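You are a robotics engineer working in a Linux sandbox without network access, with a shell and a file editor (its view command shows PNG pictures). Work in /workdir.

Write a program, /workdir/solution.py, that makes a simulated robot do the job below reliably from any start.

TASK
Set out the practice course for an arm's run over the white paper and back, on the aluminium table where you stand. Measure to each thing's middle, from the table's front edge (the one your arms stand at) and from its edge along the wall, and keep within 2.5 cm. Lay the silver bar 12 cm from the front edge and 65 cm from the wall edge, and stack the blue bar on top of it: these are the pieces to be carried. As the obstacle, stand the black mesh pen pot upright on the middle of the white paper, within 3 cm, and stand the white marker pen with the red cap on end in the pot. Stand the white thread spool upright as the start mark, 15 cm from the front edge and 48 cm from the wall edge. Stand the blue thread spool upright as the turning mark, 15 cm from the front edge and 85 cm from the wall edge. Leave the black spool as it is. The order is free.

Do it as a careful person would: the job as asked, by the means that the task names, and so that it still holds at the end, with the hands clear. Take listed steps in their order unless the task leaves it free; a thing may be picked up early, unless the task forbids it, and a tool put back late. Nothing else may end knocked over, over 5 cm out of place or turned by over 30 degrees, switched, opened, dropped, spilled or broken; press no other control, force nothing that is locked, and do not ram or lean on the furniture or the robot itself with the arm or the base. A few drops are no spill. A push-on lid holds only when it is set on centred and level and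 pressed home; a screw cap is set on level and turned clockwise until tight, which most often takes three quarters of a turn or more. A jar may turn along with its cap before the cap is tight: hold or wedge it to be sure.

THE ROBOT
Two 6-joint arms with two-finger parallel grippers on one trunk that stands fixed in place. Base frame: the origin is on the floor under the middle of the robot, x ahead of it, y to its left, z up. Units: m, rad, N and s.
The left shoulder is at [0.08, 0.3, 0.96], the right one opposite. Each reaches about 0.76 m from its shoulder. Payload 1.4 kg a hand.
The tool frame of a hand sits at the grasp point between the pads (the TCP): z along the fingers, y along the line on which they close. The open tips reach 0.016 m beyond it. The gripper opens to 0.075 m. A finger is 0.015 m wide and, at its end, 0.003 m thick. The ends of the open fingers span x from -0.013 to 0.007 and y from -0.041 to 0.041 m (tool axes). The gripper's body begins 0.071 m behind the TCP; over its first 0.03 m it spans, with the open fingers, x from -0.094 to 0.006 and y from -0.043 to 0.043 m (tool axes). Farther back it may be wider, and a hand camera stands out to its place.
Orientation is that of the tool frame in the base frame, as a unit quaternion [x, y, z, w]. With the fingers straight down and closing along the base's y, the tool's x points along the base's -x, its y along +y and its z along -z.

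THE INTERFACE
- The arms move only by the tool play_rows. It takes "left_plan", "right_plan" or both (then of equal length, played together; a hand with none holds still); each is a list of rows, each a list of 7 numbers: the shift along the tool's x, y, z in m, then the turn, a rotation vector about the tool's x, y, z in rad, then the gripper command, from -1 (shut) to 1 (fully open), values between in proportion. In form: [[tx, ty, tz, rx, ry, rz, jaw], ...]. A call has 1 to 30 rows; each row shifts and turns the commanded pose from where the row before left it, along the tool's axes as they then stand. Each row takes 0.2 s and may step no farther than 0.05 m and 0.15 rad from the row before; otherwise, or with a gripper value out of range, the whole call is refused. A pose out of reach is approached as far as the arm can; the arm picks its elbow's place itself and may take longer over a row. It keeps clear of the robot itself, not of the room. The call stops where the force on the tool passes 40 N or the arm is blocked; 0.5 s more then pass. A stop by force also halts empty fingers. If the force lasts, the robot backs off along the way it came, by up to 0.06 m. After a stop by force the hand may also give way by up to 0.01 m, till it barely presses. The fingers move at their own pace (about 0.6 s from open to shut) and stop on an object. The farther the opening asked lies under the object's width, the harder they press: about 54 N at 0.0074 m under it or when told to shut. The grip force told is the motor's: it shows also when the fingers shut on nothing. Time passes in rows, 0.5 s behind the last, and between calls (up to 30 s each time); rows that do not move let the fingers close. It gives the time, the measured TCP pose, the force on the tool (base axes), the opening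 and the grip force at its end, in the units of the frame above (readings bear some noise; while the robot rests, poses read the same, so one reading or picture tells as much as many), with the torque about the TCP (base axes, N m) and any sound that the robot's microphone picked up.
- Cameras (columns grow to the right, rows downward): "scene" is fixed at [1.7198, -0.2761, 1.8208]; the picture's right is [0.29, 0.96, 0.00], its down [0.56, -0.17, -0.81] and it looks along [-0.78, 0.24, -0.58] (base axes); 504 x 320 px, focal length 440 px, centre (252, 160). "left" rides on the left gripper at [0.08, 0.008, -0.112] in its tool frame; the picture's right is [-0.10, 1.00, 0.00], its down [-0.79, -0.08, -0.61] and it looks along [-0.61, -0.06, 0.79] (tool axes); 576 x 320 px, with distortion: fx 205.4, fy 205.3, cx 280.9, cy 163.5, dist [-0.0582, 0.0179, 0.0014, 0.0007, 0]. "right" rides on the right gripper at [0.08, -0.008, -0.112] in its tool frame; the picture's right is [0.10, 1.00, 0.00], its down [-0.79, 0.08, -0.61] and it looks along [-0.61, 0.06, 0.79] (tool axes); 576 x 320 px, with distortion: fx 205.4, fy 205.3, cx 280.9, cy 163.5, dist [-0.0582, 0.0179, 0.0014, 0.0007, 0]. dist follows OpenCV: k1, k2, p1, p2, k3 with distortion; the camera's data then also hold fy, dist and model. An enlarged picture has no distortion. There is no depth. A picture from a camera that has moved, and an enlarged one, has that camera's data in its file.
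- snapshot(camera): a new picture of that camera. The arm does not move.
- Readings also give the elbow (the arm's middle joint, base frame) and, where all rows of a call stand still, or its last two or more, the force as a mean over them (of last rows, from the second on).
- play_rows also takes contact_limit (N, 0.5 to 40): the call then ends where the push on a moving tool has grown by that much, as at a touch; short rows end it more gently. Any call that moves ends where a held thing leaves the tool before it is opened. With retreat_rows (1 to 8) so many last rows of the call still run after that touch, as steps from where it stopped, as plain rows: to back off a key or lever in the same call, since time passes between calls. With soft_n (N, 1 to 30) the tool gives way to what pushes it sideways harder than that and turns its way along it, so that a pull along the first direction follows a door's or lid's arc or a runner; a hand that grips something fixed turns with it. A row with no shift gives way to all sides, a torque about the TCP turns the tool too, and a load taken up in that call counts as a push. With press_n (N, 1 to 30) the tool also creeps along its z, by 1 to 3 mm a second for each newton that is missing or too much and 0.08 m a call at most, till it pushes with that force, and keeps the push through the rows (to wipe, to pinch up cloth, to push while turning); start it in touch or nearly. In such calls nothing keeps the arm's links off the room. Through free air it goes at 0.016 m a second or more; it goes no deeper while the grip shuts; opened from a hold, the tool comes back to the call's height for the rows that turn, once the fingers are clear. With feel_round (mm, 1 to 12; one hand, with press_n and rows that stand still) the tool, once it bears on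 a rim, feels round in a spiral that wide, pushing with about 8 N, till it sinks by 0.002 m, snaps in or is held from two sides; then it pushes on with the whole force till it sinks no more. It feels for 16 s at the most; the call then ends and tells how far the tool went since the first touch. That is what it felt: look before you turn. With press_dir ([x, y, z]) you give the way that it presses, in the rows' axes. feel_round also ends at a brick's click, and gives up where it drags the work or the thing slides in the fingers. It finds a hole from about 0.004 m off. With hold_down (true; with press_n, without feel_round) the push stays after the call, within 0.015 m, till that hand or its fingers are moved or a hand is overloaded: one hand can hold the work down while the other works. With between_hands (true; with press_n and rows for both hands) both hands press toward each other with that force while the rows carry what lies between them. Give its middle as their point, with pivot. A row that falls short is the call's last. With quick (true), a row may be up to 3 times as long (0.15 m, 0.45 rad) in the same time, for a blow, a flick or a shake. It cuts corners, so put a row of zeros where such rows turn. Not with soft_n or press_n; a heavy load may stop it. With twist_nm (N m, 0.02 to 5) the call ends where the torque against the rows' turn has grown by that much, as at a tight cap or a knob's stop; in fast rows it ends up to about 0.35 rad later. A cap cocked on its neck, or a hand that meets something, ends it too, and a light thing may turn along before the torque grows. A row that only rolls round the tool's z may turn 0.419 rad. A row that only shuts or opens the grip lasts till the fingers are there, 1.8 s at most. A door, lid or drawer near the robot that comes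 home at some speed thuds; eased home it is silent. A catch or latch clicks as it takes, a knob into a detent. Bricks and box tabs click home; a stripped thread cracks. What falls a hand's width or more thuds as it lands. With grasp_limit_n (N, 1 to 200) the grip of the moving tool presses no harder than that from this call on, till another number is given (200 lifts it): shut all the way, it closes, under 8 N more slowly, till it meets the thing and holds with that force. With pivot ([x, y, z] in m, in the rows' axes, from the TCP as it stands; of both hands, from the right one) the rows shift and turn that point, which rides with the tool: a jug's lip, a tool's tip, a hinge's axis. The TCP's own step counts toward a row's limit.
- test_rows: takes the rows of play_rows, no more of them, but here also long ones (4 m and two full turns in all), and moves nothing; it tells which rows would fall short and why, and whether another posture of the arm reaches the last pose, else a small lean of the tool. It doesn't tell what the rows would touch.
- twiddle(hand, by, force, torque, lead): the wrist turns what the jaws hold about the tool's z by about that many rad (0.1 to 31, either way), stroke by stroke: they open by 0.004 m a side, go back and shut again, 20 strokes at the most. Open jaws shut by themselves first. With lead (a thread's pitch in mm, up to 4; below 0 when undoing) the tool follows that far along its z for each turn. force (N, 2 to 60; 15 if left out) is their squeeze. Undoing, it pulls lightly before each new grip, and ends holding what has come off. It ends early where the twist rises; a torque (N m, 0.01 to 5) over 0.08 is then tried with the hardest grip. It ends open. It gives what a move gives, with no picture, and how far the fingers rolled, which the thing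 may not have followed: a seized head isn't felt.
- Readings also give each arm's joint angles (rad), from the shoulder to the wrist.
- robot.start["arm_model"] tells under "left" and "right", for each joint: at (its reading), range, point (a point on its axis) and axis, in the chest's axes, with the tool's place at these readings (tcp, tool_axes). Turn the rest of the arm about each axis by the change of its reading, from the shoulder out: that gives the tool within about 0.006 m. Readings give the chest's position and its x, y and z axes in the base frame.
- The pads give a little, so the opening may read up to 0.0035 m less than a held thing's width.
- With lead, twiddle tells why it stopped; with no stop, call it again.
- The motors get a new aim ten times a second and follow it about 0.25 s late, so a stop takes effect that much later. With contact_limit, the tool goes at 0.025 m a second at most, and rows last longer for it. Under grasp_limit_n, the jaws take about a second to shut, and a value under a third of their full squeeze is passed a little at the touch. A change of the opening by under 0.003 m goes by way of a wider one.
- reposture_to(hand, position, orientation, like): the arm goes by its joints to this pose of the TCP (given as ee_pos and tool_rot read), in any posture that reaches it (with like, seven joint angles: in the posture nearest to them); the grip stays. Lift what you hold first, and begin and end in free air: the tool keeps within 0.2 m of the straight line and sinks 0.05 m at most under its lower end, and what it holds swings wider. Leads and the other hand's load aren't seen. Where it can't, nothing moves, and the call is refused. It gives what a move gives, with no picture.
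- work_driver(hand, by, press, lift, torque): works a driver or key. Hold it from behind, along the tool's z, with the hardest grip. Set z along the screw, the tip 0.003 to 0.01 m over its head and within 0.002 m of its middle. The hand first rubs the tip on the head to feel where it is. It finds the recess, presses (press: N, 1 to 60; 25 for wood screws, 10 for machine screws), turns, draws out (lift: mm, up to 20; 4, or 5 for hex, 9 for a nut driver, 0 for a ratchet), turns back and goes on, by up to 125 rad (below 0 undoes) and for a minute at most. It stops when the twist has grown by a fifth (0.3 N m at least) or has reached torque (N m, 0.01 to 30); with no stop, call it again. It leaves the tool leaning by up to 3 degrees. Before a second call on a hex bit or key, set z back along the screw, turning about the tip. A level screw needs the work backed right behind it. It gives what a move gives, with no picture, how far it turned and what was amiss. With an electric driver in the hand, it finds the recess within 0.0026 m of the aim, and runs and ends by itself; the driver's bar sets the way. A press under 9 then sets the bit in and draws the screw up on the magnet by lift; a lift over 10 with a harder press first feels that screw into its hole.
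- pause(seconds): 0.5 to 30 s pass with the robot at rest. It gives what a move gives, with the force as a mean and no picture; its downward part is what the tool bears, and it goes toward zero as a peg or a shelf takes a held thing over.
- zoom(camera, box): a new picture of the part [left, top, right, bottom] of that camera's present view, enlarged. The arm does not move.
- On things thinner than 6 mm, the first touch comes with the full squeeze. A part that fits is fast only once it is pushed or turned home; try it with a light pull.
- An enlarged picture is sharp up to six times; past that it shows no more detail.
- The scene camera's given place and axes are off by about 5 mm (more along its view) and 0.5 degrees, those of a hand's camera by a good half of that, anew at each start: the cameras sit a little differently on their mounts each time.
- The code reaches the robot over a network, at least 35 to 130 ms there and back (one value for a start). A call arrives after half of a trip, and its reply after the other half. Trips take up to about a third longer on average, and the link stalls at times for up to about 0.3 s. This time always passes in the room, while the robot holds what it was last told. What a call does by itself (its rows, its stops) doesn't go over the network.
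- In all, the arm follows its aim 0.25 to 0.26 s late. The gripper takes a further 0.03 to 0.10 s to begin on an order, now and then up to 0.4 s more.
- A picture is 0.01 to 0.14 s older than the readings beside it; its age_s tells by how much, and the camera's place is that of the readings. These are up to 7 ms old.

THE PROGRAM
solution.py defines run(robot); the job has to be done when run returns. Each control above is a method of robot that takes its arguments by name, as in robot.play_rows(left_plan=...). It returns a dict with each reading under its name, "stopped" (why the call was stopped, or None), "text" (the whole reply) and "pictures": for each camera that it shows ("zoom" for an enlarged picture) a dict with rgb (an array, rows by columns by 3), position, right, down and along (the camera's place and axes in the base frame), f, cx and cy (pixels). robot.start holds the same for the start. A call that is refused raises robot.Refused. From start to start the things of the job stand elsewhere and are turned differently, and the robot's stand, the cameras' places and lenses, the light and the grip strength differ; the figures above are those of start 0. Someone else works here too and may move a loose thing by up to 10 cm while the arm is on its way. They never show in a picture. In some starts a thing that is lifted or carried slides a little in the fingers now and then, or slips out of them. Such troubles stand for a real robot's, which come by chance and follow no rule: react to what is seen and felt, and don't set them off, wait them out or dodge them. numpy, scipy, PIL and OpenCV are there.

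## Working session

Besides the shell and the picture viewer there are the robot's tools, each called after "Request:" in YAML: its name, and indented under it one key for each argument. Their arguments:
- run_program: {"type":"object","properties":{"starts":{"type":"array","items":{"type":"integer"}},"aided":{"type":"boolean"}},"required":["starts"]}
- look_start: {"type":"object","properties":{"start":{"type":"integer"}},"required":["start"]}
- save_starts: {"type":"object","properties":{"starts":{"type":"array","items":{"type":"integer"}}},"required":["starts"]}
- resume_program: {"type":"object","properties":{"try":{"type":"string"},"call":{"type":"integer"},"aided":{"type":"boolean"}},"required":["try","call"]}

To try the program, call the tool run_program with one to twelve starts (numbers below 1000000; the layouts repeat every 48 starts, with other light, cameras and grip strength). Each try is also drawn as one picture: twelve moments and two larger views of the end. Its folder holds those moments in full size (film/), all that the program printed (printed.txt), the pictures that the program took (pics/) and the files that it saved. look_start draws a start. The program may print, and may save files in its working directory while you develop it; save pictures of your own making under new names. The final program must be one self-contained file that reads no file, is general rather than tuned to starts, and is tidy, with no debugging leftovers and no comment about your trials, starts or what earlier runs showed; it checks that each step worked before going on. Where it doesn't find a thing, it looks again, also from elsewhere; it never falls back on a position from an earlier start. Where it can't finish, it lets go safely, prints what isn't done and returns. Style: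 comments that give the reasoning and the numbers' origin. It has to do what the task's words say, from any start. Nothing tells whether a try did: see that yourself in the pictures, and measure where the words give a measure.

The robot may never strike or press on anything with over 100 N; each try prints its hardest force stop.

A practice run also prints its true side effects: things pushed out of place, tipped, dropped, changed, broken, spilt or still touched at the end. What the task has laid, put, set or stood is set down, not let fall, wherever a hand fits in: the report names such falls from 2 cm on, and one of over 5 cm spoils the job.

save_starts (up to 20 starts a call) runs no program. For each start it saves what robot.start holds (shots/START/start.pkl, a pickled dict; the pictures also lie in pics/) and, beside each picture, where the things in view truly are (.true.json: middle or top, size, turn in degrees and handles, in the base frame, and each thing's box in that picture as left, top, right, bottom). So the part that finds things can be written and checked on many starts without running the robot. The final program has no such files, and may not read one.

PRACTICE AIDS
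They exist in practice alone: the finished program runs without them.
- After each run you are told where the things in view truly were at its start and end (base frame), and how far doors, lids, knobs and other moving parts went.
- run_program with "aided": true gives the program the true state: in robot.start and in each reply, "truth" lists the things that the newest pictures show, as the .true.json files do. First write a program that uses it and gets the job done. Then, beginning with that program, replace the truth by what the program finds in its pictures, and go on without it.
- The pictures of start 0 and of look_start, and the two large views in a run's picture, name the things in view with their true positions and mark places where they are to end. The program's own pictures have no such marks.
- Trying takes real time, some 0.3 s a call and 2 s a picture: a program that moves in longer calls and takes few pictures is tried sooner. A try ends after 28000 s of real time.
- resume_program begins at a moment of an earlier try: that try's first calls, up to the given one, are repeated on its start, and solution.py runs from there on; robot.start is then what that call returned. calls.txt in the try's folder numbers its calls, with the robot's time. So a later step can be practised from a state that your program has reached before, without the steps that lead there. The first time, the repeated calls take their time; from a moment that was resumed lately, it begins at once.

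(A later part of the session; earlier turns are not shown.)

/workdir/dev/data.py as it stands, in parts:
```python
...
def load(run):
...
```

View /workdir/runs/008_start5/film.png

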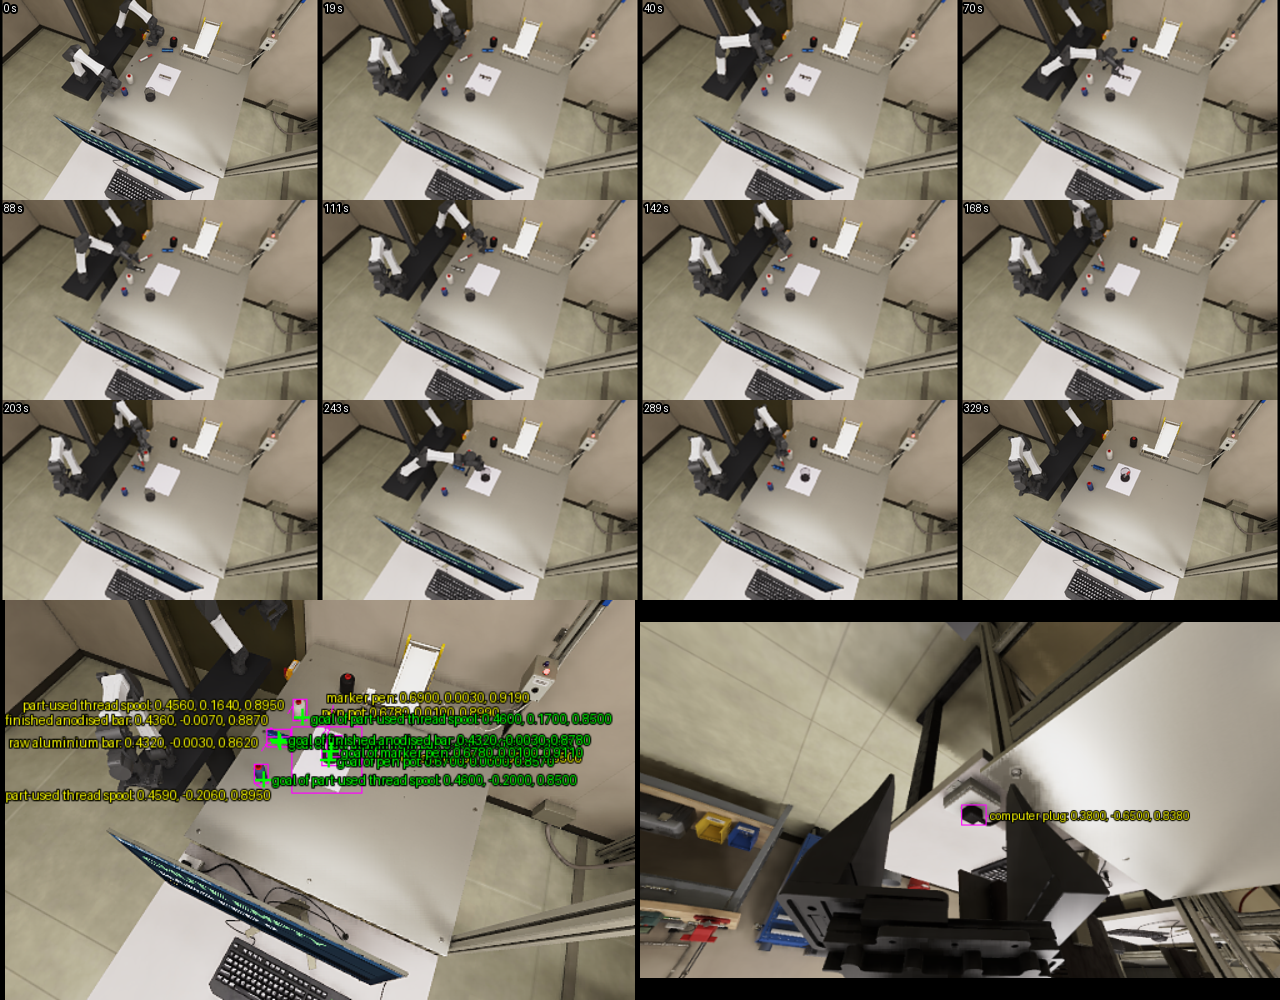

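```bash
cd /workdir; cat runs/008_start5/dbg.txt | cut -c1-220; cat runs/008_start5/printed.txt
```

```text
  #2 r go [ 0.168 -0.468  1.03 ] y-57 t15 err(ahead,side,up)[-1.3 -0.2  2.2] [-0.   0.1] F[ 1.9 -0.8  1. ] w75.1  
  #3 l go [0.3  0.5  1.03] y45 t15 err(ahead,side,up)[-2.9 -1.9  2.7] [-0.6 -0.3] F[ 1.8 -0.7 -0.1] w74.8  
  #5 l go [0.37 0.26 1.03] y-12 t15 err(ahead,side,up)[0.5 6.  0.1] [0.9 0.3] F[-3.4  0.2 -2.6] w74.8  
  #7 l go [0.43 0.31 1.03] y-58 t25 err(ahead,side,up)[ 3.1 -0.7  0. ] [-0.1  0.1] F[-6.2 -1.3 -3.6] w74.8  
  #9 l go [0.52 0.17 1.03] y-18 t40 err(ahead,side,up)[-4.6  1.2 -0.9] [-0.5 -0.6] F[-7.9  2.7 -4.4] w74.8  
  #11 l go [0.39 0.12 1.03] y28 t25 err(ahead,side,up)[ 3.4 -4.9  0.8] [0.3 0.3] F[2.3 0.  0.1] w74.8  
  #13 l go [0.39 0.06 1.03] y-33 t24 err(ahead,side,up)[-1.3  1.9 -0.2] [ 0.7 -0.2] F[-4.2  4.3 -2.4] w74.8  
  #15 l go [0.168 0.468 1.03 ] y57 t15 err(ahead,side,up)[-0.9 -3.6 -3.1] [-0.5 -0.7] F[-0.4 -3.4 -4. ] w74.8  
  #16 r go [ 0.37 -0.26  1.03] y12 t15 err(ahead,side,up)[-0.5 -2.7 -0.9] [-0.8  0.5] F[-4.9 -1.4 -2.9] w75.1  
  #18 r go [ 0.43 -0.31  1.03] y58 t25 err(ahead,side,up)[3.3 0.7 0.1] [ 0.5 -0.5] F[-7.5  2.1 -3.9] w75.1  
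  #20 r go [ 0.52 -0.17  1.03] y18 t40 err(ahead,side,up)[-2.6 -0.9  4. ] [0.4 0.3] F[-1.8 -1.6 -1.9] w75.1  
  #22 r go [ 0.39 -0.12  1.03] y-28 t25 err(ahead,side,up)[ 1.5  1.2 -2.2] [-0.2 -0.6] F[-3.3 -2.8 -3.1] w75.1  
  #24 r go [ 0.39 -0.06  1.03] y33 t24 err(ahead,side,up)[ 0.1 -0.8  0.2] [-0.7  0.3] F[-4.5 -5.2 -2.6] w75.1  
  #26 r go [ 0.168 -0.468  1.03 ] y-57 t15 err(ahead,side,up)[ 1.1  4.5 -1.9] [ 0.7 -0.6] F[ 0.3  4.2 -5. ] w75.1  
#34 MAP 13s paper(0.361,0.645) black s(0.287,0.241,108,lean90) blue sp(0.134,0.913) blue ba(0.270,0.341,21) marker(0.119,0.505,56) white s(0.115,0.788) pot(0.336,0.859) silver (0.369,0.636,-178) 
#34 MOVE 0s right silver (0.369,0.636,-178) -> silver (0.120,0.650,-0) tilt 55/55 way 1 h3
  #35 r go [ 0.406 -0.233  1.009] y-28 t36 err(ahead,side,up)[-1.3 -4.3 -0.7] [-0.5 -0.3] F[-6.3 -2.4 -4.6] w75.1  
  #36 r go [0.607 0.004 0.942] y2 t55 err(ahead,side,up)[2.7 0.3 6.8] [0.1 1. ] F[-10.3  -7.7  -2.1] w75.1  
  #45 aim corr [-0.1  2.3  0. ] -0.6
  #46 r go [0.627 0.008 0.902] y1 t55 err(ahead,side,up)[-3.9  3.3 -0.5] [ 0.5 -0.3] F[-11.4  -7.2  -1.1] w75.1  
  #47 r go [0.627 0.008 0.902] y1 t55 err(ahead,side,up)[0.8 1.5 1.7] [0.1 0.4] F[-1.5 -0.8  0.9] w75.1  
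  #48 r go [0.641 0.008 0.875] y1 t55 err(ahead,side,up)[ 0.4 -0.2  0.7] [-0.3  0.2] F[-5.1 -2.1  0.4] w75.1  
  #49 r fingers 0.000 -> w24.1 grip 53.3 z0.8758 F[-1.4  0.5  0.4]
  #50 r go [0.641 0.006 0.903] y2 t55 err(ahead,side,up)[ -4.   -1.4 -22.3] [-0.2 -1.9] F[ 7.   6.2 -2.1] w24.1  
  #51 r go [0.641 0.006 0.903] y2 t55 err(ahead,side,up)[ -6.3  -3.4 -17.7] [ 0.5 -2.8] F[-5.6 -3.7 -5. ] w24.1  
  #52 r go [0.641 0.006 0.903] y2 t55 err(ahead,side,up)[ 0.6 -0.3  6. ] [0.3 0. ] F[-4.5 -2.4 -4.1] w24.1  
  #53 r go [ 0.392 -0.006  0.903] y-0 t55 err(ahead,side,up)[ 5.7  2.2 -4.9] [0.5 1.4] F[ 3.4  3.6 -1.6] w24.1  
  #54 r go [ 0.392 -0.006  0.903] y-0 t55 err(ahead,side,up)[-1.7 -3.1 -1.8] [-0.5  0.1] F[ 1.9  0.4 -3. ] w24.1  
  #55 r go [ 0.392 -0.006  0.903] y-0 t55 err(ahead,side,up)[-0.3 -0.9  0.7] [-0.2  0. ] F[ 0.  -1.1 -3.8] w24.1  
  #56 r go [ 0.392 -0.006  0.871] y-0 t55 err(ahead,side,up)[ 3.4  4.8 12.9] [-0.1  1.2] F[ 0.  -0.3  1.1] w24.1  {'contact_limit': 14}
  #57 r fingers 0.075 -> w75.0 grip 0.1 z0.8881 F[ 0.5 -0.3  0.4]
  #58 r go [0.363 0.003 0.954] y-0 t57 err(ahead,side,up)[ 0.3 -1.8 -8.8] [-0.1 -0.3] F[ 2.3  3.  -2.3] w75.0  
  #59 r go [0.363 0.003 0.954] y-0 t57 err(ahead,side,up)[-0.1  0.1  0.2] [-0.1 -0.1] F[ 0.5 -1.1 -2.3] w75.0  
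  #60 r go [0.363 0.003 1.04 ] y-0 t57 err(ahead,side,up)[-0.1 -1.2 -0.2] [-0.1 -0. ] F[ 0.8 -0.4 -2.3] w75.0  
  #61 r go [ 0.168 -0.468  1.03 ] y-57 t15 err(ahead,side,up)[-2.4  1.3 -2.8] [-0.  -0.2] F[ 0.   3.4 -3.2] w75.0  
#69 MAP 2s paper(0.357,0.646) black s(0.287,0.241,108,lean90) blue sp(0.134,0.913) blue ba(0.268,0.342,21) marker(0.118,0.505,57) white s(0.115,0.789) pot(0.336,0.859) silver (0.124,0.649,180) 
#69 MOVE 0s left blue ba(0.268,0.342,21) -> blue ba(0.124,0.649,180,top) tilt 45/45 way 3 h5
  #70 l go [0.517 0.281 0.94 ] y21 t45 err(ahead,side,up)[-1.1  1.6  2.1] [ 0.  -0.2] F[-7.5  2.5 -1.1] w74.8  
  #79 aim corr [ 0.8 -2.1  0. ] -0.8
  #80 l go [0.534 0.285 0.898] y20 t45 err(ahead,side,up)[ 2.1 -2.7  5.8] [0.  0.9] F[-1.9 -0.7  2.3] w74.8  
  #81 l go [0.534 0.285 0.898] y20 t45 err(ahead,side,up)[ 1.1 -0.2 -0. ] [-0.2  0.3] F[-1.2 -2.3  1.9] w74.8  
  #82 l go [0.545 0.289 0.871] y20 t45 err(ahead,side,up)[-1.2 -0.7  0.1] [-0.  -0.2] F[-0.6 -0.6  2.4] w74.8  
  #83 l fingers 0.000 -> w24.9 grip 53.0 z0.8702 F[ 0.3 -1.1  1.5]
  #84 l go [0.544 0.291 0.899] y21 t45 err(ahead,side,up)[ -7.7   2.1 -22.4] [-0.7 -3. ] F[ 1.5 -1.9 -4.5] w24.9  
  #85 l go [0.544 0.291 0.899] y21 t45 err(ahead,side,up)[-3.8  1.7 -3.9] [-0.  -1.2] F[-2.6  1.  -4.2] w24.9  
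  #86 l go [0.546 0.233 0.899] y18 t45 err(ahead,side,up)[ 3.2  2.7 10.6] [0.1 1.3] F[-5.   2.5 -2.1] w24.9  
  #87 l go [0.546 0.233 0.899] y18 t45 err(ahead,side,up)[0.5 0.2 1.3] [0.1 0.1] F[-4.2  1.3 -1.3] w24.9  
  #88 l go [0.414 0.005 0.924] y-2 t45 err(ahead,side,up)[ 3.   2.  -4.2] [-0.2  0.3] F[-3.   5.6 -3.1] w24.9  
  #89 l go [ 0.396 -0.005  0.924] y-0 t45 err(ahead,side,up)[ 0.6  0.4 -0.7] [-0.2 -0.4] F[-3.6  7.3 -3.4] w24.9  
  #90 l go [ 0.396 -0.005  0.892] y-0 t45 err(ahead,side,up)[ 1.6 -2.2  4.4] [0.  0.2] F[-0.4  1.9  0.5] w24.9  {'contact_limit': 14}
  #91 l fingers 0.075 -> w74.5 grip 0.1 z0.8985 F[-0.1  1.1 -0.1]
  #92 l go [ 0.371 -0.009  0.967] y0 t46 err(ahead,side,up)[ 0.7  0.  -6.8] [ 0.  -0.2] F[ 0.   0.5 -1.8] w74.5  
  #93 l go [ 0.372 -0.009  1.04 ] y0 t46 err(ahead,side,up)[-1.   0.4  3.3] [-0.1  0.6] F[-0.2  2.4 -2.6] w74.5  
  #94 l go [0.168 0.468 1.03 ] y57 t15 err(ahead,side,up)[-6.3  0.5 -1.6] [ 0.4 -0.7] F[-0.5 -3.1 -1.8] w74.5  
#102 MAP 0s paper(0.357,0.646) black s(0.287,0.241,108,lean90) blue sp(0.134,0.913) blue ba(0.128,0.653,-179,top) marker(0.118,0.505,57) white s(0.115,0.788) pot(0.336,0.859) silver (0.124,0.649,180) 
#102 MOVE 1s left marker(0.118,0.505,57) -> marker(0.090,0.540,-45) tilt 20/20 way 1 h3
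  #103 l go [0.413 0.128 0.943] y57 t20 err(ahead,side,up)[2.9 1.9 4.9] [-0.2  0. ] F[-5.6  4.4 -1.3] w49.5  
  #112 aim corr [ 2.2 -1.4  0. ] -0.8
  #113 l go [0.419 0.133 0.899] y57 t20 err(ahead,side,up)[-2.1 -2.5  4.2] [0.5 0.2] F[ 0.  -0.2  1.5] w49.5  
  #114 l go [0.419 0.133 0.899] y57 t20 err(ahead,side,up)[ 0.5 -0.5 -0.4] [-0.2  0.3] F[ 1.  -0.8  1.7] w49.5  
  #115 l go [0.422 0.138 0.87 ] y57 t20 err(ahead,side,up)[ 1.3  0.1 -0.1] [-0.   0.1] F[-0.3 -0.5  1.2] w49.5  
  #116 l fingers 0.000 -> w15.5 grip 53.1 z0.8694 F[-1.9 -0.8  0.9]
  #117 l go [0.42  0.139 0.898] y57 t20 err(ahead,side,up)[  0.    4.3 -13.2] [-0.6 -0.2] F[-0.2  0.4 -3.2] w15.5  
  #118 l go [0.42  0.139 0.898] y57 t20 err(ahead,side,up)[ 0.6 -0.1  1. ] [ 0.2 -0.1] F[-1.8  0.4 -2.6] w15.5  
  #119 l go [0.406 0.122 0.898] y6 t20 err(ahead,side,up)[2.9 0.2 3.8] [1.1 0.4] F[ 3.8 -2.1 -0.2] w15.5  
  #120 l go [0.391 0.104 0.898] y-45 t20 err(ahead,side,up)[-0.6 -0.   0.7] [-0.2  0.3] F[ 0.9 -0.1 -0.5] w15.5  
  #120 l go [0.391 0.104 0.898] y-45 t20 err(ahead,side,up)[-0.6 -0.   0.7] [-0.2  0.3] F[ 0.9 -0.1 -0.5] w15.5  
  #121 l go [0.391 0.104 0.866] y-45 t20 err(ahead,side,up)[1.3 0.1 7. ] [-0.3  0.8] F[-0.5  0.8  1.9] w15.5  {'contact_limit': 14}
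  #122 l fingers 0.050 -> w50.6 grip 0.1 z0.8718 F[1.4 0.1 1.6]
  #123 l go [0.383 0.112 0.946] y-45 t21 err(ahead,side,up)[ -1.2  -2.  -10.1] [-0.2 -1.2] F[ 2.3 -2.1 -2.3] w50.6  
  #124 l go [0.383 0.112 0.946] y-45 t21 err(ahead,side,up)[ 0.8 -0.6  0.8] [ 0.  -0.2] F[ 0.8 -1.4 -0.7] w50.6  
  #125 l go [0.383 0.111 1.04 ] y-45 t21 err(ahead,side,up)[-1.6  0.5  6.5] [0.  1.2] F[-5.3  2.7 -4.7] w50.6  
  #126 l go [0.168 0.468 1.03 ] y57 t15 err(ahead,side,up)[-2.4 -1.  -0.8] [-0.2 -0.7] F[-0.6 -2.8 -2.7] w50.6  
  #127 l fingers 0.075 -> w74.9 grip 0.2 z1.0292 F[-0.5 -2.2 -1.4]
#135 MAP 0s paper(0.357,0.646) black s(0.287,0.241,108,lean90) blue sp(0.134,0.913) blue ba(0.128,0.653,-179,top) marker(0.090,0.544,-45) white s(0.115,0.788) pot(0.336,0.859) silver (0.124,0.649,180) 
#135 MOVE 0s left white s(0.115,0.788) -> white s(0.150,0.480) tilt 35/35 way 3 h8
  #136 l go [ 0.401 -0.127  0.979] y-51 t35 err(ahead,side,up)[-1.9  8.5  3.4] [0.8 0.4] F[0.3 1.  0.3] w74.9  
  #137 l go [ 0.401 -0.127  0.979] y-51 t35 err(ahead,side,up)[0.6 0.9 0.5] [-0.1  0.1] F[ 2.  -0.6  0.7] w74.9  
  #146 aim corr [1.2 0.9 0. ] 0.0
  #147 l go [ 0.411 -0.136  0.936] y-51 t35 err(ahead,side,up)[-0.  -1.   4.4] [-0.2  0.3] F[-3.7  4.1  0.3] w74.9  
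  #148 l go [ 0.411 -0.136  0.936] y-51 t35 err(ahead,side,up)[-0.6 -0.8 -4.1] [-0.1 -0.8] F[-0.4  0.4  1.6] w74.9  
  #149 l go [ 0.411 -0.136  0.936] y-51 t35 err(ahead,side,up)[ 0.6 -1.1 -5.6] [-0.1 -0.4] F[ 0.3 -0.8 -0.1] w74.9  
  #150 l go [ 0.411 -0.136  0.936] y-51 t35 err(ahead,side,up)[ 0.6 -0.7 -5.4] [-0.1 -0.4] F[ 0.7 -2.1 -0.5] w74.9  
  #151 l go [ 0.417 -0.143  0.907] y-51 t35 err(ahead,side,up)[-0.2 -0.5 14.6] [-0.   1.2] F[-1.9  3.6  1.4] w74.9  
  #152 l go [ 0.417 -0.143  0.907] y-51 t35 err(ahead,side,up)[0.4 0.4 1. ] [0.2 0.3] F[ 0.1 -0.6  0.7] w74.9  
  #153 l fingers 0.000 -> w56.2 grip 52.8 z0.9062 F[ 1.7 -2.5  2.3]
  #154 l go [ 0.415 -0.144  0.935] y-51 t35 err(ahead,side,up)[-3.9  0.8 -9.8] [-0.1 -1.5] F[ 2.7 -2.8 -0.2] w56.2  
  #155 l go [ 0.415 -0.144  0.935] y-51 t35 err(ahead,side,up)[-2.7  0.6 -6.5] [ 0. -1.] F[ 1.1 -1.4 -0.9] w56.2  
  #156 l go [ 0.415 -0.144  0.935] y-51 t35 err(ahead,side,up)[1.2 0.  1.7] [0.2 0.1] F[-5.1  6.7 -4.2] w56.2  
  #157 l go [ 0.445 -0.067  0.985] y-30 t35 err(ahead,side,up)[ 2.2 -6.2 -9.2] [-1.  -0.2] F[ 5.4 -5.5  0.4] w56.2  
  #158 l go [ 0.445 -0.067  0.985] y-30 t35 err(ahead,side,up)[-3.4  0.5 -2.9] [ 0. -1.] F[ 9.4 -8.5  1.9] w56.2  
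  #159 l go [0.472 0.067 0.985] y-39 t35 err(ahead,side,up)[-0.8  1.8  4. ] [0.8 0.3] F[ 6.2 -3.4  1.2] w56.1  
  #160 l go [0.452 0.164 0.935] y-19 t35 err(ahead,side,up)[ 0.9 -2.8 -0.5] [-1.   0.3] F[ 4.6 -2.3 -0.1] w56.1  
  #161 l go [0.452 0.164 0.935] y-19 t35 err(ahead,side,up)[ 1.1  1.3 -0.4] [0.1 0.2] F[ 2.2 -0.6 -1.9] w56.1  
  #162 l go [0.452 0.164 0.903] y-19 t35 err(ahead,side,up)[0.1 0.6 8.7] [0.4 0.9] F[ 0.7 -0.7  0.9] w56.1  {'contact_limit': 14}
  #163 l fingers 0.075 -> w75.2 grip 0.1 z0.9113 F[-1.2  0.2  1. ]
  #164 l go [0.43  0.172 0.983] y-19 t36 err(ahead,side,up)[ 2.3 -0.4 -6.2] [0.  0.1] F[ 5.4 -0.5  0.3] w75.2  
  #165 l go [0.432 0.171 1.04 ] y-19 t36 err(ahead,side,up)[-0.9  1.   1.9] [-0.1  0.5] F[-3.2  1.4 -4.1] w75.2  
  #166 l go [0.168 0.468 1.03 ] y57 t15 err(ahead,side,up)[-2.1 -0.3  1.5] [0.2 0.4] F[ 0.7 -2.5 -3. ] w75.2  
#174 MAP 0s paper(0.357,0.646) black s(0.287,0.241,108,lean90) blue sp(0.134,0.913) blue ba(0.128,0.653,-179,top) marker(0.090,0.544,-45) white s(0.149,0.481) pot(0.336,0.859) silver (0.124,0.649,180) 
#174 MOVE 0s right pot(0.336,0.859) -> pot(0.357,0.646) tilt 60/60 way 1 h3
  #175 r go [ 0.593 -0.183  1.011] y8 t60 err(ahead,side,up)[-3.9 -1.6  0.3] [-0.9 -0.4] F[-8.1 -3.1 -1.9] w34.3  
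  #184 aim corr [ 0.1 -0.4  0. ] 0.0
  #185 r go [ 0.616 -0.18   0.972] y8 t60 err(ahead,side,up)[-0.3  2.5  0.7] [ 0.4 -0.1] F[-6.2 -1.9 -0.7] w34.3  
  #186 r go [ 0.63  -0.178  0.946] y8 t60 err(ahead,side,up)[0.5 1.6 1.9] [0.6 0.2] F[-5.7 -1.5 -0.5] w34.3  
  #187 r go [ 0.63  -0.178  0.946] y8 t60 err(ahead,side,up)[1.3 0.8 0.4] [0.3 0.1] F[-5.1 -1.5  0.5] w34.3  
  #188 r fingers 0.000 -> w5.6 grip 53.0 z0.9464 F[-4.4 -1.3  0.5]
  #189 r go [ 0.63  -0.177  0.974] y8 t60 err(ahead,side,up)[ -2.3  -0.3 -22.1] [ 0.2 -2.2] F[-0.7  0.8 -5. ] w5.0  
  #190 r go [ 0.63  -0.177  0.974] y8 t60 err(ahead,side,up)[-1.6  0.5 -5. ] [-0.1 -1. ] F[ 0.5  0.1 -3.2] w4.6  
  #191 r go [0.632 0.026 0.974] y41 t60 err(ahead,side,up)[-1.3 -6.3 20.9] [-0.9  1.5] F[-7.9 -4.8 -3.2] w4.6  
  #192 r go [0.632 0.026 0.974] y41 t60 err(ahead,side,up)[0.9 0.5 4.3] [0.1 0.2] F[-4.1 -2.5 -1.4] w4.6  
  #193 r go [0.632 0.026 0.974] y41 t60 err(ahead,side,up)[ 1.2  0.4 -2.2] [ 0.1 -0.1] F[1.  0.6 0.7] w4.6  
  #194 r go [0.632 0.026 0.942] y41 t60 err(ahead,side,up)[ 7.9 -1.2  9.7] [0.3 2.3] F[5.5 2.9 1.9] w4.6  {'contact_limit': 14}
  #195 r fingers 0.034 -> w33.6 grip 0.1 z0.9509 F[2.4 0.6 0.6]
  #196 r go [0.609 0.004 1.015] y42 t62 err(ahead,side,up)[  2.    2.1 -10.4] [-0.2 -0.8] F[6.4 3.6 0.7] w33.6  
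  #197 r go [0.609 0.004 1.015] y42 t62 err(ahead,side,up)[-1.2  1.2 -2.4] [ 0.2 -0.5] F[3.9 3.  0.1] w33.6  
  #198 r go [0.607 0.004 1.04 ] y42 t61 err(ahead,side,up)[-1.9  0.2  5.2] [-0.1  0.5] F[-1.3  1.1 -2.5] w33.6  
  #199 r go [ 0.168 -0.468  1.03 ] y-57 t15 err(ahead,side,up)[3.  0.2 0.8] [ 0.4 -0.3] F[ 0.2  4.4 -5.2] w33.6  
  #200 r fingers 0.075 -> w74.3 grip 0.0 z1.0309 F[-0.8  1.9 -1.7]
#208 MAP 0s paper(0.360,0.645) black s(0.287,0.241,108,lean90) blue sp(0.134,0.913) blue ba(0.128,0.653,-179,top) marker(0.090,0.544,-45) white s(0.149,0.481) pot(0.371,0.636) silver (0.124,0.649,180) 
#208 MOVE 0s right blue sp(0.134,0.913) -> blue sp(0.150,0.850) tilt 10/10 way 1 h3
  #209 r go [ 0.427 -0.269  0.982] y5 t10 err(ahead,side,up)[-0.6 -4.1  3. ] [-0.9  0.5] F[-6.  -0.8 -2.3] w74.3  
  #218 aim corr [-0.   0.1  0. ] 0.0
  #219 r go [ 0.431 -0.269  0.937] y5 t10 err(ahead,side,up)[2.3 0.7 3.5] [0.4 0. ] F[-0.8 -1.1  1.3] w74.3  
  #220 r go [ 0.431 -0.269  0.937] y5 t10 err(ahead,side,up)[-0.1  0.4 -3.1] [ 0.3 -0.4] F[6.1 0.7 2.1] w74.3  
  #221 r go [ 0.434 -0.269  0.907] y5 t10 err(ahead,side,up)[0.7 0.4 3.6] [0.3 0.4] F[ 0.6 -0.7  1.9] w74.3  
  #222 r go [ 0.434 -0.269  0.907] y5 t10 err(ahead,side,up)[-0.5  0.6 -1.3] [-0.1  0.2] F[-0.7 -0.6  2. ] w74.3  
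  #223 r fingers 0.000 -> w43.7 grip 52.8 z0.9056 F[ 0.8 -0.6  1.2]
  #224 r go [ 0.434 -0.269  0.935] y5 t10 err(ahead,side,up)[-3.   0.3 -6.9] [-0.2 -1. ] F[-4.  -0.5 -2.6] w43.7  
  #225 r go [ 0.434 -0.269  0.935] y5 t10 err(ahead,side,up)[0.8 0.2 0.2] [ 0.2 -0.3] F[ 6.2 -0.1  0.9] w43.7  
  #226 r go [ 0.45  -0.206  0.935] y14 t10 err(ahead,side,up)[-0.2 -1.7  2.2] [-0.4  0.6] F[-6.6 -2.  -2.2] w42.4  
  #227 r go [ 0.45  -0.206  0.903] y14 t10 err(ahead,side,up)[-1.7 -1.1 34.1] [-0.1  0.8] F[ 0.4 -1.6  0.8] w42.4 stopped in row 6 (right hand): the force on the tool changed by as much as was asked; the commanded pose n
  #228 r fingers 0.075 -> w75.3 grip 0.1 z0.9353 F[-3.1 -1.  -1.5]
  #229 r go [ 0.443 -0.209  1.01 ] y14 t10 err(ahead,side,up)[1.3 0.1 0.7] [0.1 0.2] F[-6.4 -2.  -3.5] w75.3  
  #230 r go [ 0.444 -0.209  1.04 ] y14 t11 err(ahead,side,up)[ 3.3  0.2 -0.1] [-0.1  1.3] F[-4.6 -1.7 -4.2] w75.3  
  #231 r go [ 0.168 -0.468  1.03 ] y-57 t15 err(ahead,side,up)[-0.8 -1.2  8.5] [ 0.6 -0.8] F[ 2.1 -1.2  2.2] w75.3  
#239 MAP 0s paper(0.360,0.645) black s(0.287,0.241,108,lean90) blue sp(0.151,0.851) blue ba(0.128,0.653,-179,top) marker(0.090,0.544,-45) white s(0.149,0.481) pot(0.371,0.636) silver (0.124,0.649,180) 
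#239 MOVE 0s left marker(0.090,0.544,-45) -> marker(0.371,0.636,lean0) tilt 15/95 way 3 h23
  #240 l go [0.364 0.144 0.972] y-30 t15 err(ahead,side,up)[-5.1  2.4 -0.1] [ 0.8 -0.3] F[-3.8  2.6 -2.2] w49.9  
  #241 l go [0.423 0.069 0.944] y-45 t15 err(ahead,side,up)[4.3 0.2 3.2] [-0.2  0.9] F[-5.5  3.2 -2.2] w49.9  
  #250 aim corr [1. 1. 0.] -0.4
  #251 l go [0.428 0.066 0.899] y-45 t15 err(ahead,side,up)[ 1.3 -1.5  4.1] [-0.   0.2] F[-6.7  4.  -0.3] w49.9  
  #252 l go [0.428 0.066 0.899] y-45 t15 err(ahead,side,up)[ 0.3 -1.2 -0.6] [ 0.  -0.1] F[0.5 0.3 1.7] w49.9  
  #253 l go [0.431 0.063 0.869] y-45 t15 err(ahead,side,up)[ 0.3 -0.2  1.1] [-0.2  0.1] F[ 0.3 -0.7  2.4] w49.9  
  #254 l fingers 0.000 -> w19.2 grip 52.9 z0.8693 F[ 1.9 -1.1  2.4]
  #255 l go [0.43  0.062 0.897] y-45 t15 err(ahead,side,up)[ -3.4  -0.4 -13.7] [-0.2 -1.5] F[ 1.4  0.  -3.9] w19.2  
  #256 l go [0.43  0.062 0.897] y-45 t15 err(ahead,side,up)[-0.1  0.1 -0.5] [ 0.2 -0.1] F[ 3.9 -0.7 -1.3] w19.2  
  #257 l go [0.569 0.021 1.028] y-35 t61 err(ahead,side,up)[-0.2 -2.5  4.6] [-0.4  0. ] F[ 0.1 -0.9 -1.6] w19.2  
  #258 l go [0.641 0.012 1.099] y-34 t95 err(ahead,side,up)[-3.8 -0.2  6.2] [0.2 0.2] F[-6.5  2.  -1.4] w19.2  
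  #259 l go [0.641 0.012 1.099] y-34 t95 err(ahead,side,up)[ 0.2  1.1 -0.3] [0.2 0. ] F[-0.7  0.  -1.1] w19.2  
  #260 l go [0.671 0.007 1.102] y-26 t95 err(ahead,side,up)[-0.9  2.7  5.9] [-0.1  1. ] F[-2.6 -0.5 -0.3] w19.2  
  #261 l go [0.671 0.007 1.102] y-26 t95 err(ahead,side,up)[ 1.   0.4 -0.3] [-0.3  0.1] F[-10.6   5.3  -2.1] w19.2  
  #262 l go [0.671 0.007 0.972] y-26 t95 err(ahead,side,up)[ 1.7 -0.3  5.1] [0.1 0.3] F[-1.5  1.   2.3] w19.2  {'contact_limit': 14}
  #263 l fingers 0.050 -> w50.3 grip 0.0 z0.9768 F[-0.3  0.4  1.8]
  #264 l go [0.622 0.03  1.027] y-26 t95 err(ahead,side,up)[  2.8  -0.2 -13. ] [ 0.  -0.8] F[ 5.7 -1.6 -2.9] w50.3  
  #265 l go [0.622 0.03  1.027] y-26 t95 err(ahead,side,up)[-0.2 -0.5  1.4] [-0. -0.] F[ 4.8 -1.8 -1.5] w50.3  
  #266 l go [0.168 0.468 1.03 ] y57 t15 err(ahead,side,up)[-4.   3.1  0.6] [0.4 0.1] F[ 0.7 -2.5 -3.2] w50.3  
  #267 l fingers 0.075 -> w74.9 grip 0.0 z1.0306 F[-0.1 -1.2 -0.9]
#275 MAP 0s paper(0.360,0.645) black s(0.287,0.241,108,lean90) blue sp(0.151,0.852) blue ba(0.128,0.653,-179,top) white s(0.149,0.481) pot(0.371,0.637) silver (0.124,0.649,180) marker(0.389,0.647,-30,lean17) 
The course is set out.
The course is set out.
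```

```bash
cd /workdir; ls runs/008_start5/pics | head -20; ls runs/008_start5/pics | wc -l; cat > dev/cmd.py <<'E'
import pickle,sys,numpy as np
from scipy.spatial.transform import Rotation as R
np.set_printoptions(precision=1,suppress=True,linewidth=200)
L=pickle.load(open(sys.argv[1]+'/log.pkl','rb'))
a,b=int(sys.argv[2]),int(sys.argv[3])
cmd={}
for n,tool,k,o,_ in L:
    if tool!='play_rows': continue
    for s in ('left','right'):
        if s+'_plan' not in k: continue
        p,q=np.array(o[s+'_ee_pos']),R.from_quat(o[s+'_tool_rot'])
        if s not in cmd: cmd[s]=[p.copy(),q]; continue
        d0=cmd[s][0].copy()
        for r in k[s+'_plan']:
            cmd[s][0]=cmd[s][0]+cmd[s][1].apply(r[:3]); cmd[s][1]=cmd[s][1]*R.from_rotvec(r[3:6])
        if a<=n<=b: print(n,s[0],len(k[s+'_plan']),'t%.1f'%o['time'],'dcmd',1000*(cmd[s][0]-d0),'meas-cmd',1000*(p-cmd[s][0]),np.degrees((cmd[s][1].inv()*q).as_rotvec()),'F',np.array(o[s+'_ft_force']),o['stopped'] or '')
        if o['stopped']: print(o['text'][:600])
E
python3 dev/cmd.py runs/008_start5 30 230 | cut -c1-400
```

```text
000_left.json
000_left.png
000_right.json
000_right.png
000_scene.json
000_scene.png
005_left.json
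005_left.png
007_left.json
007_left.png
010_left.json
010_left.png
012_left.json
012_left.png
015_left.json
015_left.png
017_left.json
017_left.png
021_right.json
021_right.png
282
35 r 13 t63.9 dcmd [240.9 242.8 -17.1] meas-cmd [-2.5 -1.8  3.5] [-0.1 -0.1  0.9] F [-6.3 -2.4 -4.6] 
36 r 13 t67.1 dcmd [195.5 245.9 -59.2] meas-cmd [ 3.3 -3.5 13.9] [ 0.3 -1.4  0.7] F [-10.3  -7.7  -2.1] 
46 r 5 t70.0 dcmd [ 17.7   3.  -46.8] meas-cmd [ 0.5  0.2 13.8] [ 0.2 -1.1 -0. ] F [-11.4  -7.2  -1.1] 
47 r 2 t71.1 dcmd [ 4.  -3.3  0.5] meas-cmd [ 1.1  1.7 15.6] [-0.  -1.5 -0.1] F [-1.5 -0.8  0.9] 
48 r 8 t73.3 dcmd [ 13.   -1.  -28.3] meas-cmd [ 2.2  1.4 16.7] [ 0.1 -1.7  0.3] F [-5.1 -2.1  0.4] 
49 r 2 t74.9 dcmd [0. 0. 0.] meas-cmd [ 3.5  1.3 16.4] [ 0.1 -1.7  0.3] F [-1.4  0.5  0.4] 
50 r 3 t76.1 dcmd [-1.  -2.  27.7] meas-cmd [-0.7 -0.1 -6.4] [ 0.7  0.3 -0.1] F [ 7.   6.2 -2.1] 
51 r 3 t77.4 dcmd [ 3.3  1.1 22.7] meas-cmd [ -6.1  -3.1 -24.7] [ 0.9  3.1 -1.4] F [-5.6 -3.7 -5. ] 
52 r 3 t78.6 dcmd [ 4.5  2.6 18.7] meas-cmd [ -4.5  -2.9 -19. ] [ 0.6  3.1 -1.5] F [-4.5 -2.4 -4.1] 
53 r 17 t82.6 dcmd [-252.8  -10.4  -26.7] meas-cmd [  0.2  -2.9 -10. ] [ 0.5  1.6 -2.1] F [ 3.4  3.6 -1.6] 
54 r 2 t83.7 dcmd [-5.8 -2.1  4.2] meas-cmd [ -1.3  -5.9 -11.8] [ 1.1  1.6 -1.9] F [ 1.9  0.4 -3. ] 
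55 r 2 t84.7 dcmd [1.6 3.  2.1] meas-cmd [ -1.6  -6.7 -11.3] [ 1.2  1.6 -1.7] F [ 0.  -1.1 -3.8] 
56 r 8 t87.1 dcmd [  1.3   2.3 -32.2] meas-cmd [ 0.7 -3.4  1.9] [ 0.5  0.4 -0.5] F [ 0.  -0.3  1.1] 
57 r 2 t88.3 dcmd [0. 0. 0.] meas-cmd [4.1 0.5 6.1] [-0.3 -0.7  0.3] F [ 0.5 -0.3  0.4] 
58 r 9 t90.7 dcmd [-35.9   0.3  63.9] meas-cmd [ 3.7 -1.6 -3.4] [ 0.4 -0.4 -0.5] F [ 2.3  3.  -2.3] 
59 r 2 t91.7 dcmd [-0.4  1.6  9. ] meas-cmd [ 3.6 -1.4 -3.2] [ 0.6 -0.3 -0.6] F [ 0.5 -1.1 -2.3] 
60 r 5 t93.3 dcmd [ 0.3 -1.6 85.6] meas-cmd [ 3.  -1.4 -3.5] [ 0.6 -0.3 -0.5] F [ 0.8 -0.4 -2.3] 
61 r 20 t97.9 dcmd [-182.3 -489.2  -23. ] meas-cmd [ 0.4  1.9 -1.1] [-0.5 -0.6  0.4] F [ 0.   3.4 -3.2] 
70 l 16 t104.7 dcmd [ 346.3 -183.7  -94.9] meas-cmd [-0.3  0.4  9.8] [ 0.4 -0.6 -0.5] F [-7.5  2.5 -1.1] 
80 l 4 t107.6 dcmd [ 17.8   3.7 -44.3] meas-cmd [ 3.3 -1.7 15.8] [ 0.4 -1.5 -0.6] F [-1.9 -0.7  2.3] 
81 l 2 t108.7 dcmd [-3.1  1.8 -5.7] meas-cmd [ 4.6 -1.5 15.7] [ 0.4 -1.8 -0.3] F [-1.2 -2.3  1.9] 
82 l 7 t110.7 dcmd [  8.6   3.9 -28.2] meas-cmd [ 4.7 -2.5 16.1] [ 0.4 -1.6 -0.3] F [-0.6 -0.6  2.4] 
83 l 2 t112.1 dcmd [0. 0. 0.] meas-cmd [ 5.1 -1.6 15.5] [ 0.4 -1.8 -0.4] F [ 0.3 -1.1  1.5] 
84 l 3 t113.3 dcmd [ 0.6  2.3 28.6] meas-cmd [-4.  -2.6 -6.9] [-0.1  1.2  0.9] F [ 1.5 -1.9 -4.5] 
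85 l 3 t114.5 dcmd [ 7.6  1.1 22.6] meas-cmd [ -7.6  -2.6 -11. ] [-0.1  2.4  0.9] F [-2.6  1.  -4.2] 
86 l 5 t116.2 dcmd [  7.7 -58.1   3.8] meas-cmd [-5.9  1.  -0.5] [0.2 1.  0.5] F [-5.   2.5 -2.1] 
87 l 2 t117.2 dcmd [ -2.   -3.6 -10.7] meas-cmd [-5.7  1.3  0.8] [-0.   0.9  0.6] F [-4.2  1.3 -1.3] 
88 l 18 t121.5 dcmd [-130.5 -232.1   21.7] meas-cmd [-3.8  4.1 -1.6] [-0.   0.7  0.8] F [-3.   5.6 -3.1] 
89 l 3 t122.7 dcmd [-21.  -11.9   4. ] meas-cmd [-3.2  4.7 -2.1] [-0.2  1.1  1.1] F [-3.6  7.3 -3.4] 
90 l 8 t124.9 dcmd [  0.1  -1.  -31.5] meas-cmd [-2.2  3.   2.3] [0.1 0.9 0.8] F [-0.4  1.9  0.5] 
91 l 2 t126.3 dcmd [0. 0. 0.] meas-cmd [1.2 1.3 4.6] [ 0.2 -0.3  0.3] F [-0.1  1.1 -0.1] 
92 l 9 t128.8 dcmd [-29.6  -0.5  69.5] meas-cmd [ 1.5  1.4 -2.5] [-0.3 -0.1  0.7] F [ 0.   0.5 -1.8] 
93 l 4 t130.2 dcmd [-0.1  1.2 79.5] meas-cmd [0.4 0.7 0.8] [-0.  -0.8  0.6] F [-0.2  2.4 -2.6] 
94 l 20 t134.8 dcmd [-207.9  474.2   -9. ] meas-cmd [-0.1 -2.9  0.1] [ 0.5 -0.1 -0.1] F [-0.5 -3.1 -1.8] 
103 l 17 t141.0 dcmd [ 247.3 -333.3  -91.3] meas-cmd [0.7 0.4 8.2] [ 1.  -0.1 -0.2] F [-5.6  4.4 -1.3] 
113 l 5 t144.1 dcmd [  5.8   2.2 -49.5] meas-cmd [ 2.4 -3.1 12.5] [ 1.5 -0.3 -0.9] F [ 0.  -0.2  1.5] 
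114 l 2 t145.1 dcmd [-1.   3.1 -4.1] meas-cmd [ 3.2 -3.  12. ] [ 1.6 -0.7 -0.7] F [ 1.  -0.8  1.7] 
115 l 7 t147.1 dcmd [  1.3   4.3 -29.3] meas-cmd [ 4.7 -2.  11.9] [ 1.4 -0.7 -0.6] F [-0.3 -0.5  1.2] 
116 l 2 t148.4 dcmd [0. 0. 0.] meas-cmd [ 4.6 -1.9 11.8] [ 1.4 -0.7 -0.6] F [-1.9 -0.8  0.9] 
117 l 3 t149.6 dcmd [-1.9  0.1 28.5] meas-cmd [ 0.1  0.4 -1.5] [-0.2 -0.5  0.5] F [-0.2  0.4 -3.2] 
118 l 2 t150.7 dcmd [ 3.7 -2.1 13.2] meas-cmd [ 0.5  0.7 -0.5] [-0.1 -0.4  0.4] F [-1.8  0.4 -2.6] 
119 l 19 t155.1 dcmd [-13.9 -18.    0. ] meas-cmd [3.3 1.4 3.1] [-0.8 -0.5 -0.5] F [ 3.8 -2.1 -0.2] 
120 l 19 t159.5 dcmd [-17.4 -18.2  -3.4] meas-cmd [3.2 1.5 3.5] [-0.9 -0.2 -0.3] F [ 0.9 -0.1 -0.5] 
121 l 8 t161.9 dcmd [  0.1  -0.7 -32.9] meas-cmd [ 4.5  0.9 10.5] [-0.9 -1.   0. ] F [-0.5  0.8  1.9] 
122 l 2 t163.1 dcmd [0. 0. 0.] meas-cmd [4.5 0.3 9.7] [-0.9 -1.2  0.1] F [1.4 0.1 1.6] 
123 l 9 t165.5 dcmd [-7.9  9.4 74.5] meas-cmd [ 0.2 -0.1 -0.7] [-0.6  0.   0.2] F [ 2.3 -2.1 -2.3] 
124 l 3 t166.8 dcmd [ 2.4  0.7 10.1] meas-cmd [ 0.3 -1.2  0.1] [-0.5  0.3  0.1] F [ 0.8 -1.4 -0.7] 
125 l 5 t168.4 dcmd [-0.2  1.1 93.5] meas-cmd [-0.7 -0.6  6.7] [-0.7 -1.   0.2] F [-5.3  2.7 -4.7] 
126 l 21 t173.2 dcmd [-213.5  354.6   -8.8] meas-cmd [-1.6 -3.6  0.3] [ 0.8  0.3 -0.2] F [-0.6 -2.8 -2.7] 
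127 l 2 t174.4 dcmd [0. 0. 0.] meas-cmd [-1.4 -3.7  0.3] [0.7 0.3 0.1] F [-0.5 -2.2 -1.4] 
136 l 24 t181.6 dcmd [ 238.4 -587.4  -62.5] meas-cmd [ 1.5  1.3 11.2] [-0.9 -1.1 -0. ] F [0.3 1.  0.3] 
137 l 2 t182.8 dcmd [-5.5 -6.7 -3.3] meas-cmd [ 2.7  1.4 11.6] [-1.  -1.2  0.3] F [ 2.  -0.6  0.7] 
147 l 4 t185.5 dcmd [  7.5  -9.4 -43.8] meas-cmd [ 3.2  0.5 16.3] [-1.1 -1.5  0.5] F [-3.7  4.1  0.3] 
148 l 2 t186.5 dcmd [ 0.6  0.7 -4.4] meas-cmd [ 2.3  0.5 12.2] [-0.9 -0.7  0.5] F [-0.4  0.4  1.6] 
149 l 2 t187.5 dcmd [1.2 0.  4.1] meas-cmd [ 1.7 -0.7  6.6] [-0.7 -0.4  0.5] F [ 0.3 -0.8 -0.1] 
150 l 2 t188.6 dcmd [0.5 1.2 5.6] meas-cmd [ 1.5 -1.6  1.2] [-0.5 -0.   0.5] F [ 0.7 -2.1 -0.5] 
151 l 6 t190.4 dcmd [  5.7  -6.1 -23.3] meas-cmd [ 1.2 -1.7 15.8] [-0.6 -1.2  0.6] F [-1.9  3.6  1.4] 
152 l 4 t191.8 dcmd [  0.2   0.3 -14.6] meas-cmd [ 2.1 -1.8 16.9] [-0.8 -1.5  0.4] F [ 0.1 -0.6  0.7] 
153 l 2 t193.6 dcmd [0. 0. 0.] meas-cmd [ 2.9 -1.2 15.1] [-0.8 -1.3  0.5] F [ 1.7 -2.5  2.3] 
154 l 3 t195.0 dcmd [-1.9 -1.6 28.8] meas-cmd [0.3 2.5 5.2] [-0.9  0.1  0.6] F [ 2.7 -2.8 -0.2] 
155 l 2 t196.0 dcmd [ 2.  -3.4  9.8] meas-cmd [-1.1  4.9 -1.2] [-0.9  1.1  0.5] F [ 1.1 -1.4 -0.9] 
156 l 2 t197.0 dcmd [ 1.3 -2.3  6.5] meas-cmd [-0.4  3.8  0.4] [-1.   1.   0.4] F [-5.1  6.7 -4.2] 
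157 l 9 t199.4 dcmd [28.8 79.3 46.3] meas-cmd [-1.9 -3.6 -6.8] [-0.   0.8  0.9] F [ 5.4 -5.5  0.4] 
158 l 2 t200.4 dcmd [1.  6.6 9.1] meas-cmd [-4.6 -1.7 -9.5] [-0.2  1.8  1. ] F [ 9.4 -8.5  1.9] 
159 l 10 t203.0 dcmd [ 27.1 132.    1.6] meas-cmd [-2.4 -0.2 -2.6] [-0.5  1.6  0.2] F [ 6.2 -3.4  1.2] 
160 l 8 t205.3 dcmd [-20.3  92.7 -56.2] meas-cmd [-3.5 -1.9 -0.5] [0.4 1.  0.7] F [ 4.6 -2.3 -0.1] 
161 l 2 t206.3 dcmd [-0.   2.9  0.4] meas-cmd [-1.9 -1.  -0.9] [0.1 0.9 0.8] F [ 2.2 -0.6 -1.9] 
162 l 8 t208.6 dcmd [ -1.   -1.3 -31.7] meas-cmd [-2.  -0.   7.8] [-0.  -0.1  0.5] F [ 0.7 -0.7  0.9] 
163 l 2 t209.8 dcmd [0. 0. 0.] meas-cmd [-2.1 -0.1  7.4] [-0.1  0.   0.4] F [-1.2  0.2  1. ] 
164 l 9 t212.2 dcmd [-22.2   7.3  71.9] meas-cmd [-0.1 -1.5  1.2] [-0.1 -0.   0.3] F [ 5.4 -0.5  0.3] 
165 l 4 t213.7 dcmd [-0.2  0.3 63.5] meas-cmd [-0.8 -0.5  3.2] [ 0.1 -0.6  0.3] F [-3.2  1.4 -4.1] 
166 l 17 t217.7 dcmd [-265.1  293.4   -6.6] meas-cmd [-0.1 -1.2  1.5] [ 0.5 -0.6 -0.1] F [ 0.7 -2.5 -3. ] 
175 r 20 t223.7 dcmd [417.8 303.5  -8.6] meas-cmd [-1.1 -4.8  7.9] [ 1.1 -0.6  0.6] F [-8.1 -3.1 -1.9] 
185 r 4 t226.4 dcmd [ 25.7   5.8 -38.7] meas-cmd [-1.3 -2.8  8.9] [ 0.7 -0.4  0.5] F [-6.2 -1.9 -0.7] 
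186 r 8 t228.6 dcmd [ 15.6   0.  -26.3] meas-cmd [-0.9 -1.2 11. ] [ 0.2 -0.7  0.2] F [-5.7 -1.5 -0.5] 
187 r 2 t229.6 dcmd [-0.2 -1.7 -1.9] meas-cmd [ 0.2 -0.2 11.4] [-0.  -0.8 -0.1] F [-5.1 -1.5  0.5] 
188 r 2 t231.0 dcmd [0. 0. 0.] meas-cmd [ 0.2 -0.6 11.4] [ 0.2 -0.8  0. ] F [-4.4 -1.3  0.5] 
189 r 3 t232.3 dcmd [-1.  -0.2 27.4] meas-cmd [ -1.7  -1.2 -11.1] [ 0.1  1.5 -0.2] F [-0.7  0.8 -5. ] 
190 r 3 t233.5 dcmd [ 1.   0.3 22.5] meas-cmd [ -2.5  -0.7 -16.2] [ 0.1  2.5 -0. ] F [ 0.5  0.1 -3.2] 
191 r 14 t236.9 dcmd [  0.1 204.7   8.8] meas-cmd [ 0.9 -6.5  3.1] [0.9 0.7 0.4] F [-7.9 -4.8 -3.2] 
192 r 3 t238.2 dcmd [ -2.7   5.9 -21.1] meas-cmd [ 1.1 -5.6  7.4] [0.8 0.5 0.4] F [-4.1 -2.5 -1.4] 
193 r 2 t239.2 dcmd [-0.2 -1.  -4.3] meas-cmd [ 1.7 -4.4  5.2] [0.6 0.5 0.4] F [1.  0.6 0.7] 
194 r 7 t241.3 dcmd [ -0.3  -1.  -29.8] meas-cmd [ 7.6 -0.5 15.4] [ 0.7 -1.7 -0.4] F [5.5 2.9 1.9] 
195 r 2 t242.7 dcmd [0. 0. 0.] meas-cmd [ 7.1 -1.  14.5] [ 0.8 -1.4 -0.5] F [2.4 0.6 0.6] 
196 r 9 t245.1 dcmd [-27.4 -26.3  64.3] meas-cmd [5.5 1.8 3.2] [ 0.7 -0.6 -0.1] F [6.4 3.6 0.7] 
197 r 3 t246.3 dcmd [-0.2 -3.  10.4] meas-cmd [3.8 2.  0.6] [ 0.6 -0.1 -0.4] F [3.9 3.  0.1] 
198 r 2 t247.3 dcmd [ 0.2 -0.2 27.3] meas-cmd [1.8 0.9 5.8] [ 0.9 -0.6 -0.6] F [-1.3  1.1 -2.5] 
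199 r 24 t252.8 dcmd [-425.4 -492.4  -27.5] meas-cmd [-0.3  2.4  0.2] [-0.4 -0.4  0.3] F [ 0.2  4.4 -5.2] 
200 r 2 t254.0 dcmd [0. 0. 0.] meas-cmd [-0.2  2.4  0.3] [-0.6 -0.6  0.3] F [-0.8  1.9 -1.7] 
209 r 13 t258.5 dcmd [258.1 216.1 -50.3] meas-cmd [ 0.8 -2.5  7.3] [ 0.3 -1.4  0.9] F [-6.  -0.8 -2.3] 
219 r 5 t261.4 dcmd [  3.    4.7 -47.9] meas-cmd [ 4.3 -1.5 11. ] [ 0.3 -1.5  0.5] F [-0.8 -1.1  1.3] 
220 r 2 t262.6 dcmd [-2.3 -1.  -3.5] meas-cmd [ 4.3 -1.1  7.7] [ 0.3 -1.   0.2] F [6.1 0.7 2.1] 
221 r 7 t264.6 dcmd [  2.4  -0.1 -26.6] meas-cmd [ 5.5 -0.7 11.5] [ 0.2 -1.4 -0. ] F [ 0.6 -0.7  1.9] 
222 r 2 t265.6 dcmd [-0.7 -0.5 -3.7] meas-cmd [ 5.  -0.  10.2] [ 0.1 -1.6  0.1] F [-0.7 -0.6  2. ] 
223 r 2 t267.4 dcmd [0. 0. 0.] meas-cmd [ 5.1 -0.5 10.1] [ 0.1 -1.7  0.2] F [ 0.8 -0.6  1.2] 
224 r 3 t268.6 dcmd [ 1.2 -0.1 29.3] meas-cmd [ 1.3 -0.6  2.9] [ 0.2 -0.7  0.4] F [-4.  -0.5 -2.6] 
225 r 2 t269.6 dcmd [3.  0.  7.2] meas-cmd [ 2.  -0.3  3.1] [ 0.2 -0.4  0.2] F [ 6.2 -0.1  0.9] 
226 r 6 t271.4 dcmd [14.3 64.6  0.5] meas-cmd [ 2.4 -2.1  5.4] [ 0.3 -0.9  0.5] F [-6.6 -2.  -2.2] 
227 r 8 t273.3 dcmd [ -0.6   1.7 -34.2] meas-cmd [ 1.4 -3.6 39.5] [ 0.4 -1.7  0.6] F [ 0.4 -1.6  0.8] stopped in row 6 (right hand): the force on the tool changed by as much as was asked; the commanded pose now lies on the row's line, as far along as the tool got
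time: 273.3
left_ee_pos: [0.1695, 0.4669, 1.035]
left_tool_rot: [-0.481, 0.866, 0.049, 0.123]
left_ft_force: [-0.4, -0.8, 0.1]
left_ft_torque: [-0.01, 0.01, -0.02]
left_grip_width: 0.0752
left_grasp_force: 0.1
left_joint angles: [-1.019, -0.323, 0.0, 1.861, 1.339, 1.536, 0.0]
left_elbow: [0.0259, 0.2498, 1.2082]
right_ee_pos: [0.4597, -0.1991, 0.9418]
right_tool_rot: [-0.136, 0.982, 0.023, 0.13]
right_ft_force: [0.4, -1.6, 0.8]
right_ft_torque: [0.0, 0.08, 0.07]
right_grip_width: 0.0424
right_grasp_force: 47.7
right_joint angles: [0.243, 0.469, 0.0, 1.381, 1.026, 1.552, -0.03]
right_elbow: [0.
228 r 2 t274.6 dcmd [0. 0. 0.] meas-cmd [ 2.6 -3.5 37.7] [ 0.3 -1.4  0.4] F [-3.1 -1.  -1.5] 
229 r 9 t277.0 dcmd [-5.1 -1.5 74.8] meas-cmd [ 2.1 -3.3 38.4] [ 0.3 -1.6  0.3] F [-6.4 -2.  -3.5] 
230 r 3 t278.2 dcmd [ 0.9  0.1 29.5] meas-cmd [ 4.4 -2.4 38.6] [ 0.3 -2.9  0.4] F [-4.6 -1.7 -4.2] 
```

```bash
cd /workdir; grep -n "contact_limit\|27[0-9]\.[0-9]" runs/008_start5/calls.txt | cut -c1-200 | head -20; head -5 runs/008_start5/calls.txt | cut -c1-200; cat > solution.py <<'E'
def run(robot):
    print(robot.start['text'][:200], robot.start['right_grip_width'], robot.start['right_grasp_force'])
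    robot.snapshot(camera='right')
    robot.zoom(camera='scene', box=[150,110,250,174])
E
```

```text
226:226 271.4 s play_rows
227:227 273.3 s play_rows
228:228 274.6 s play_rows
229:229 277.0 s play_rows
230:230 278.2 s play_rows
1 1.4 s play_rows
2 4.6 s play_rows
3 7.5 s play_rows
4 7.6 s snapshot
5 10.7 s play_rows
```

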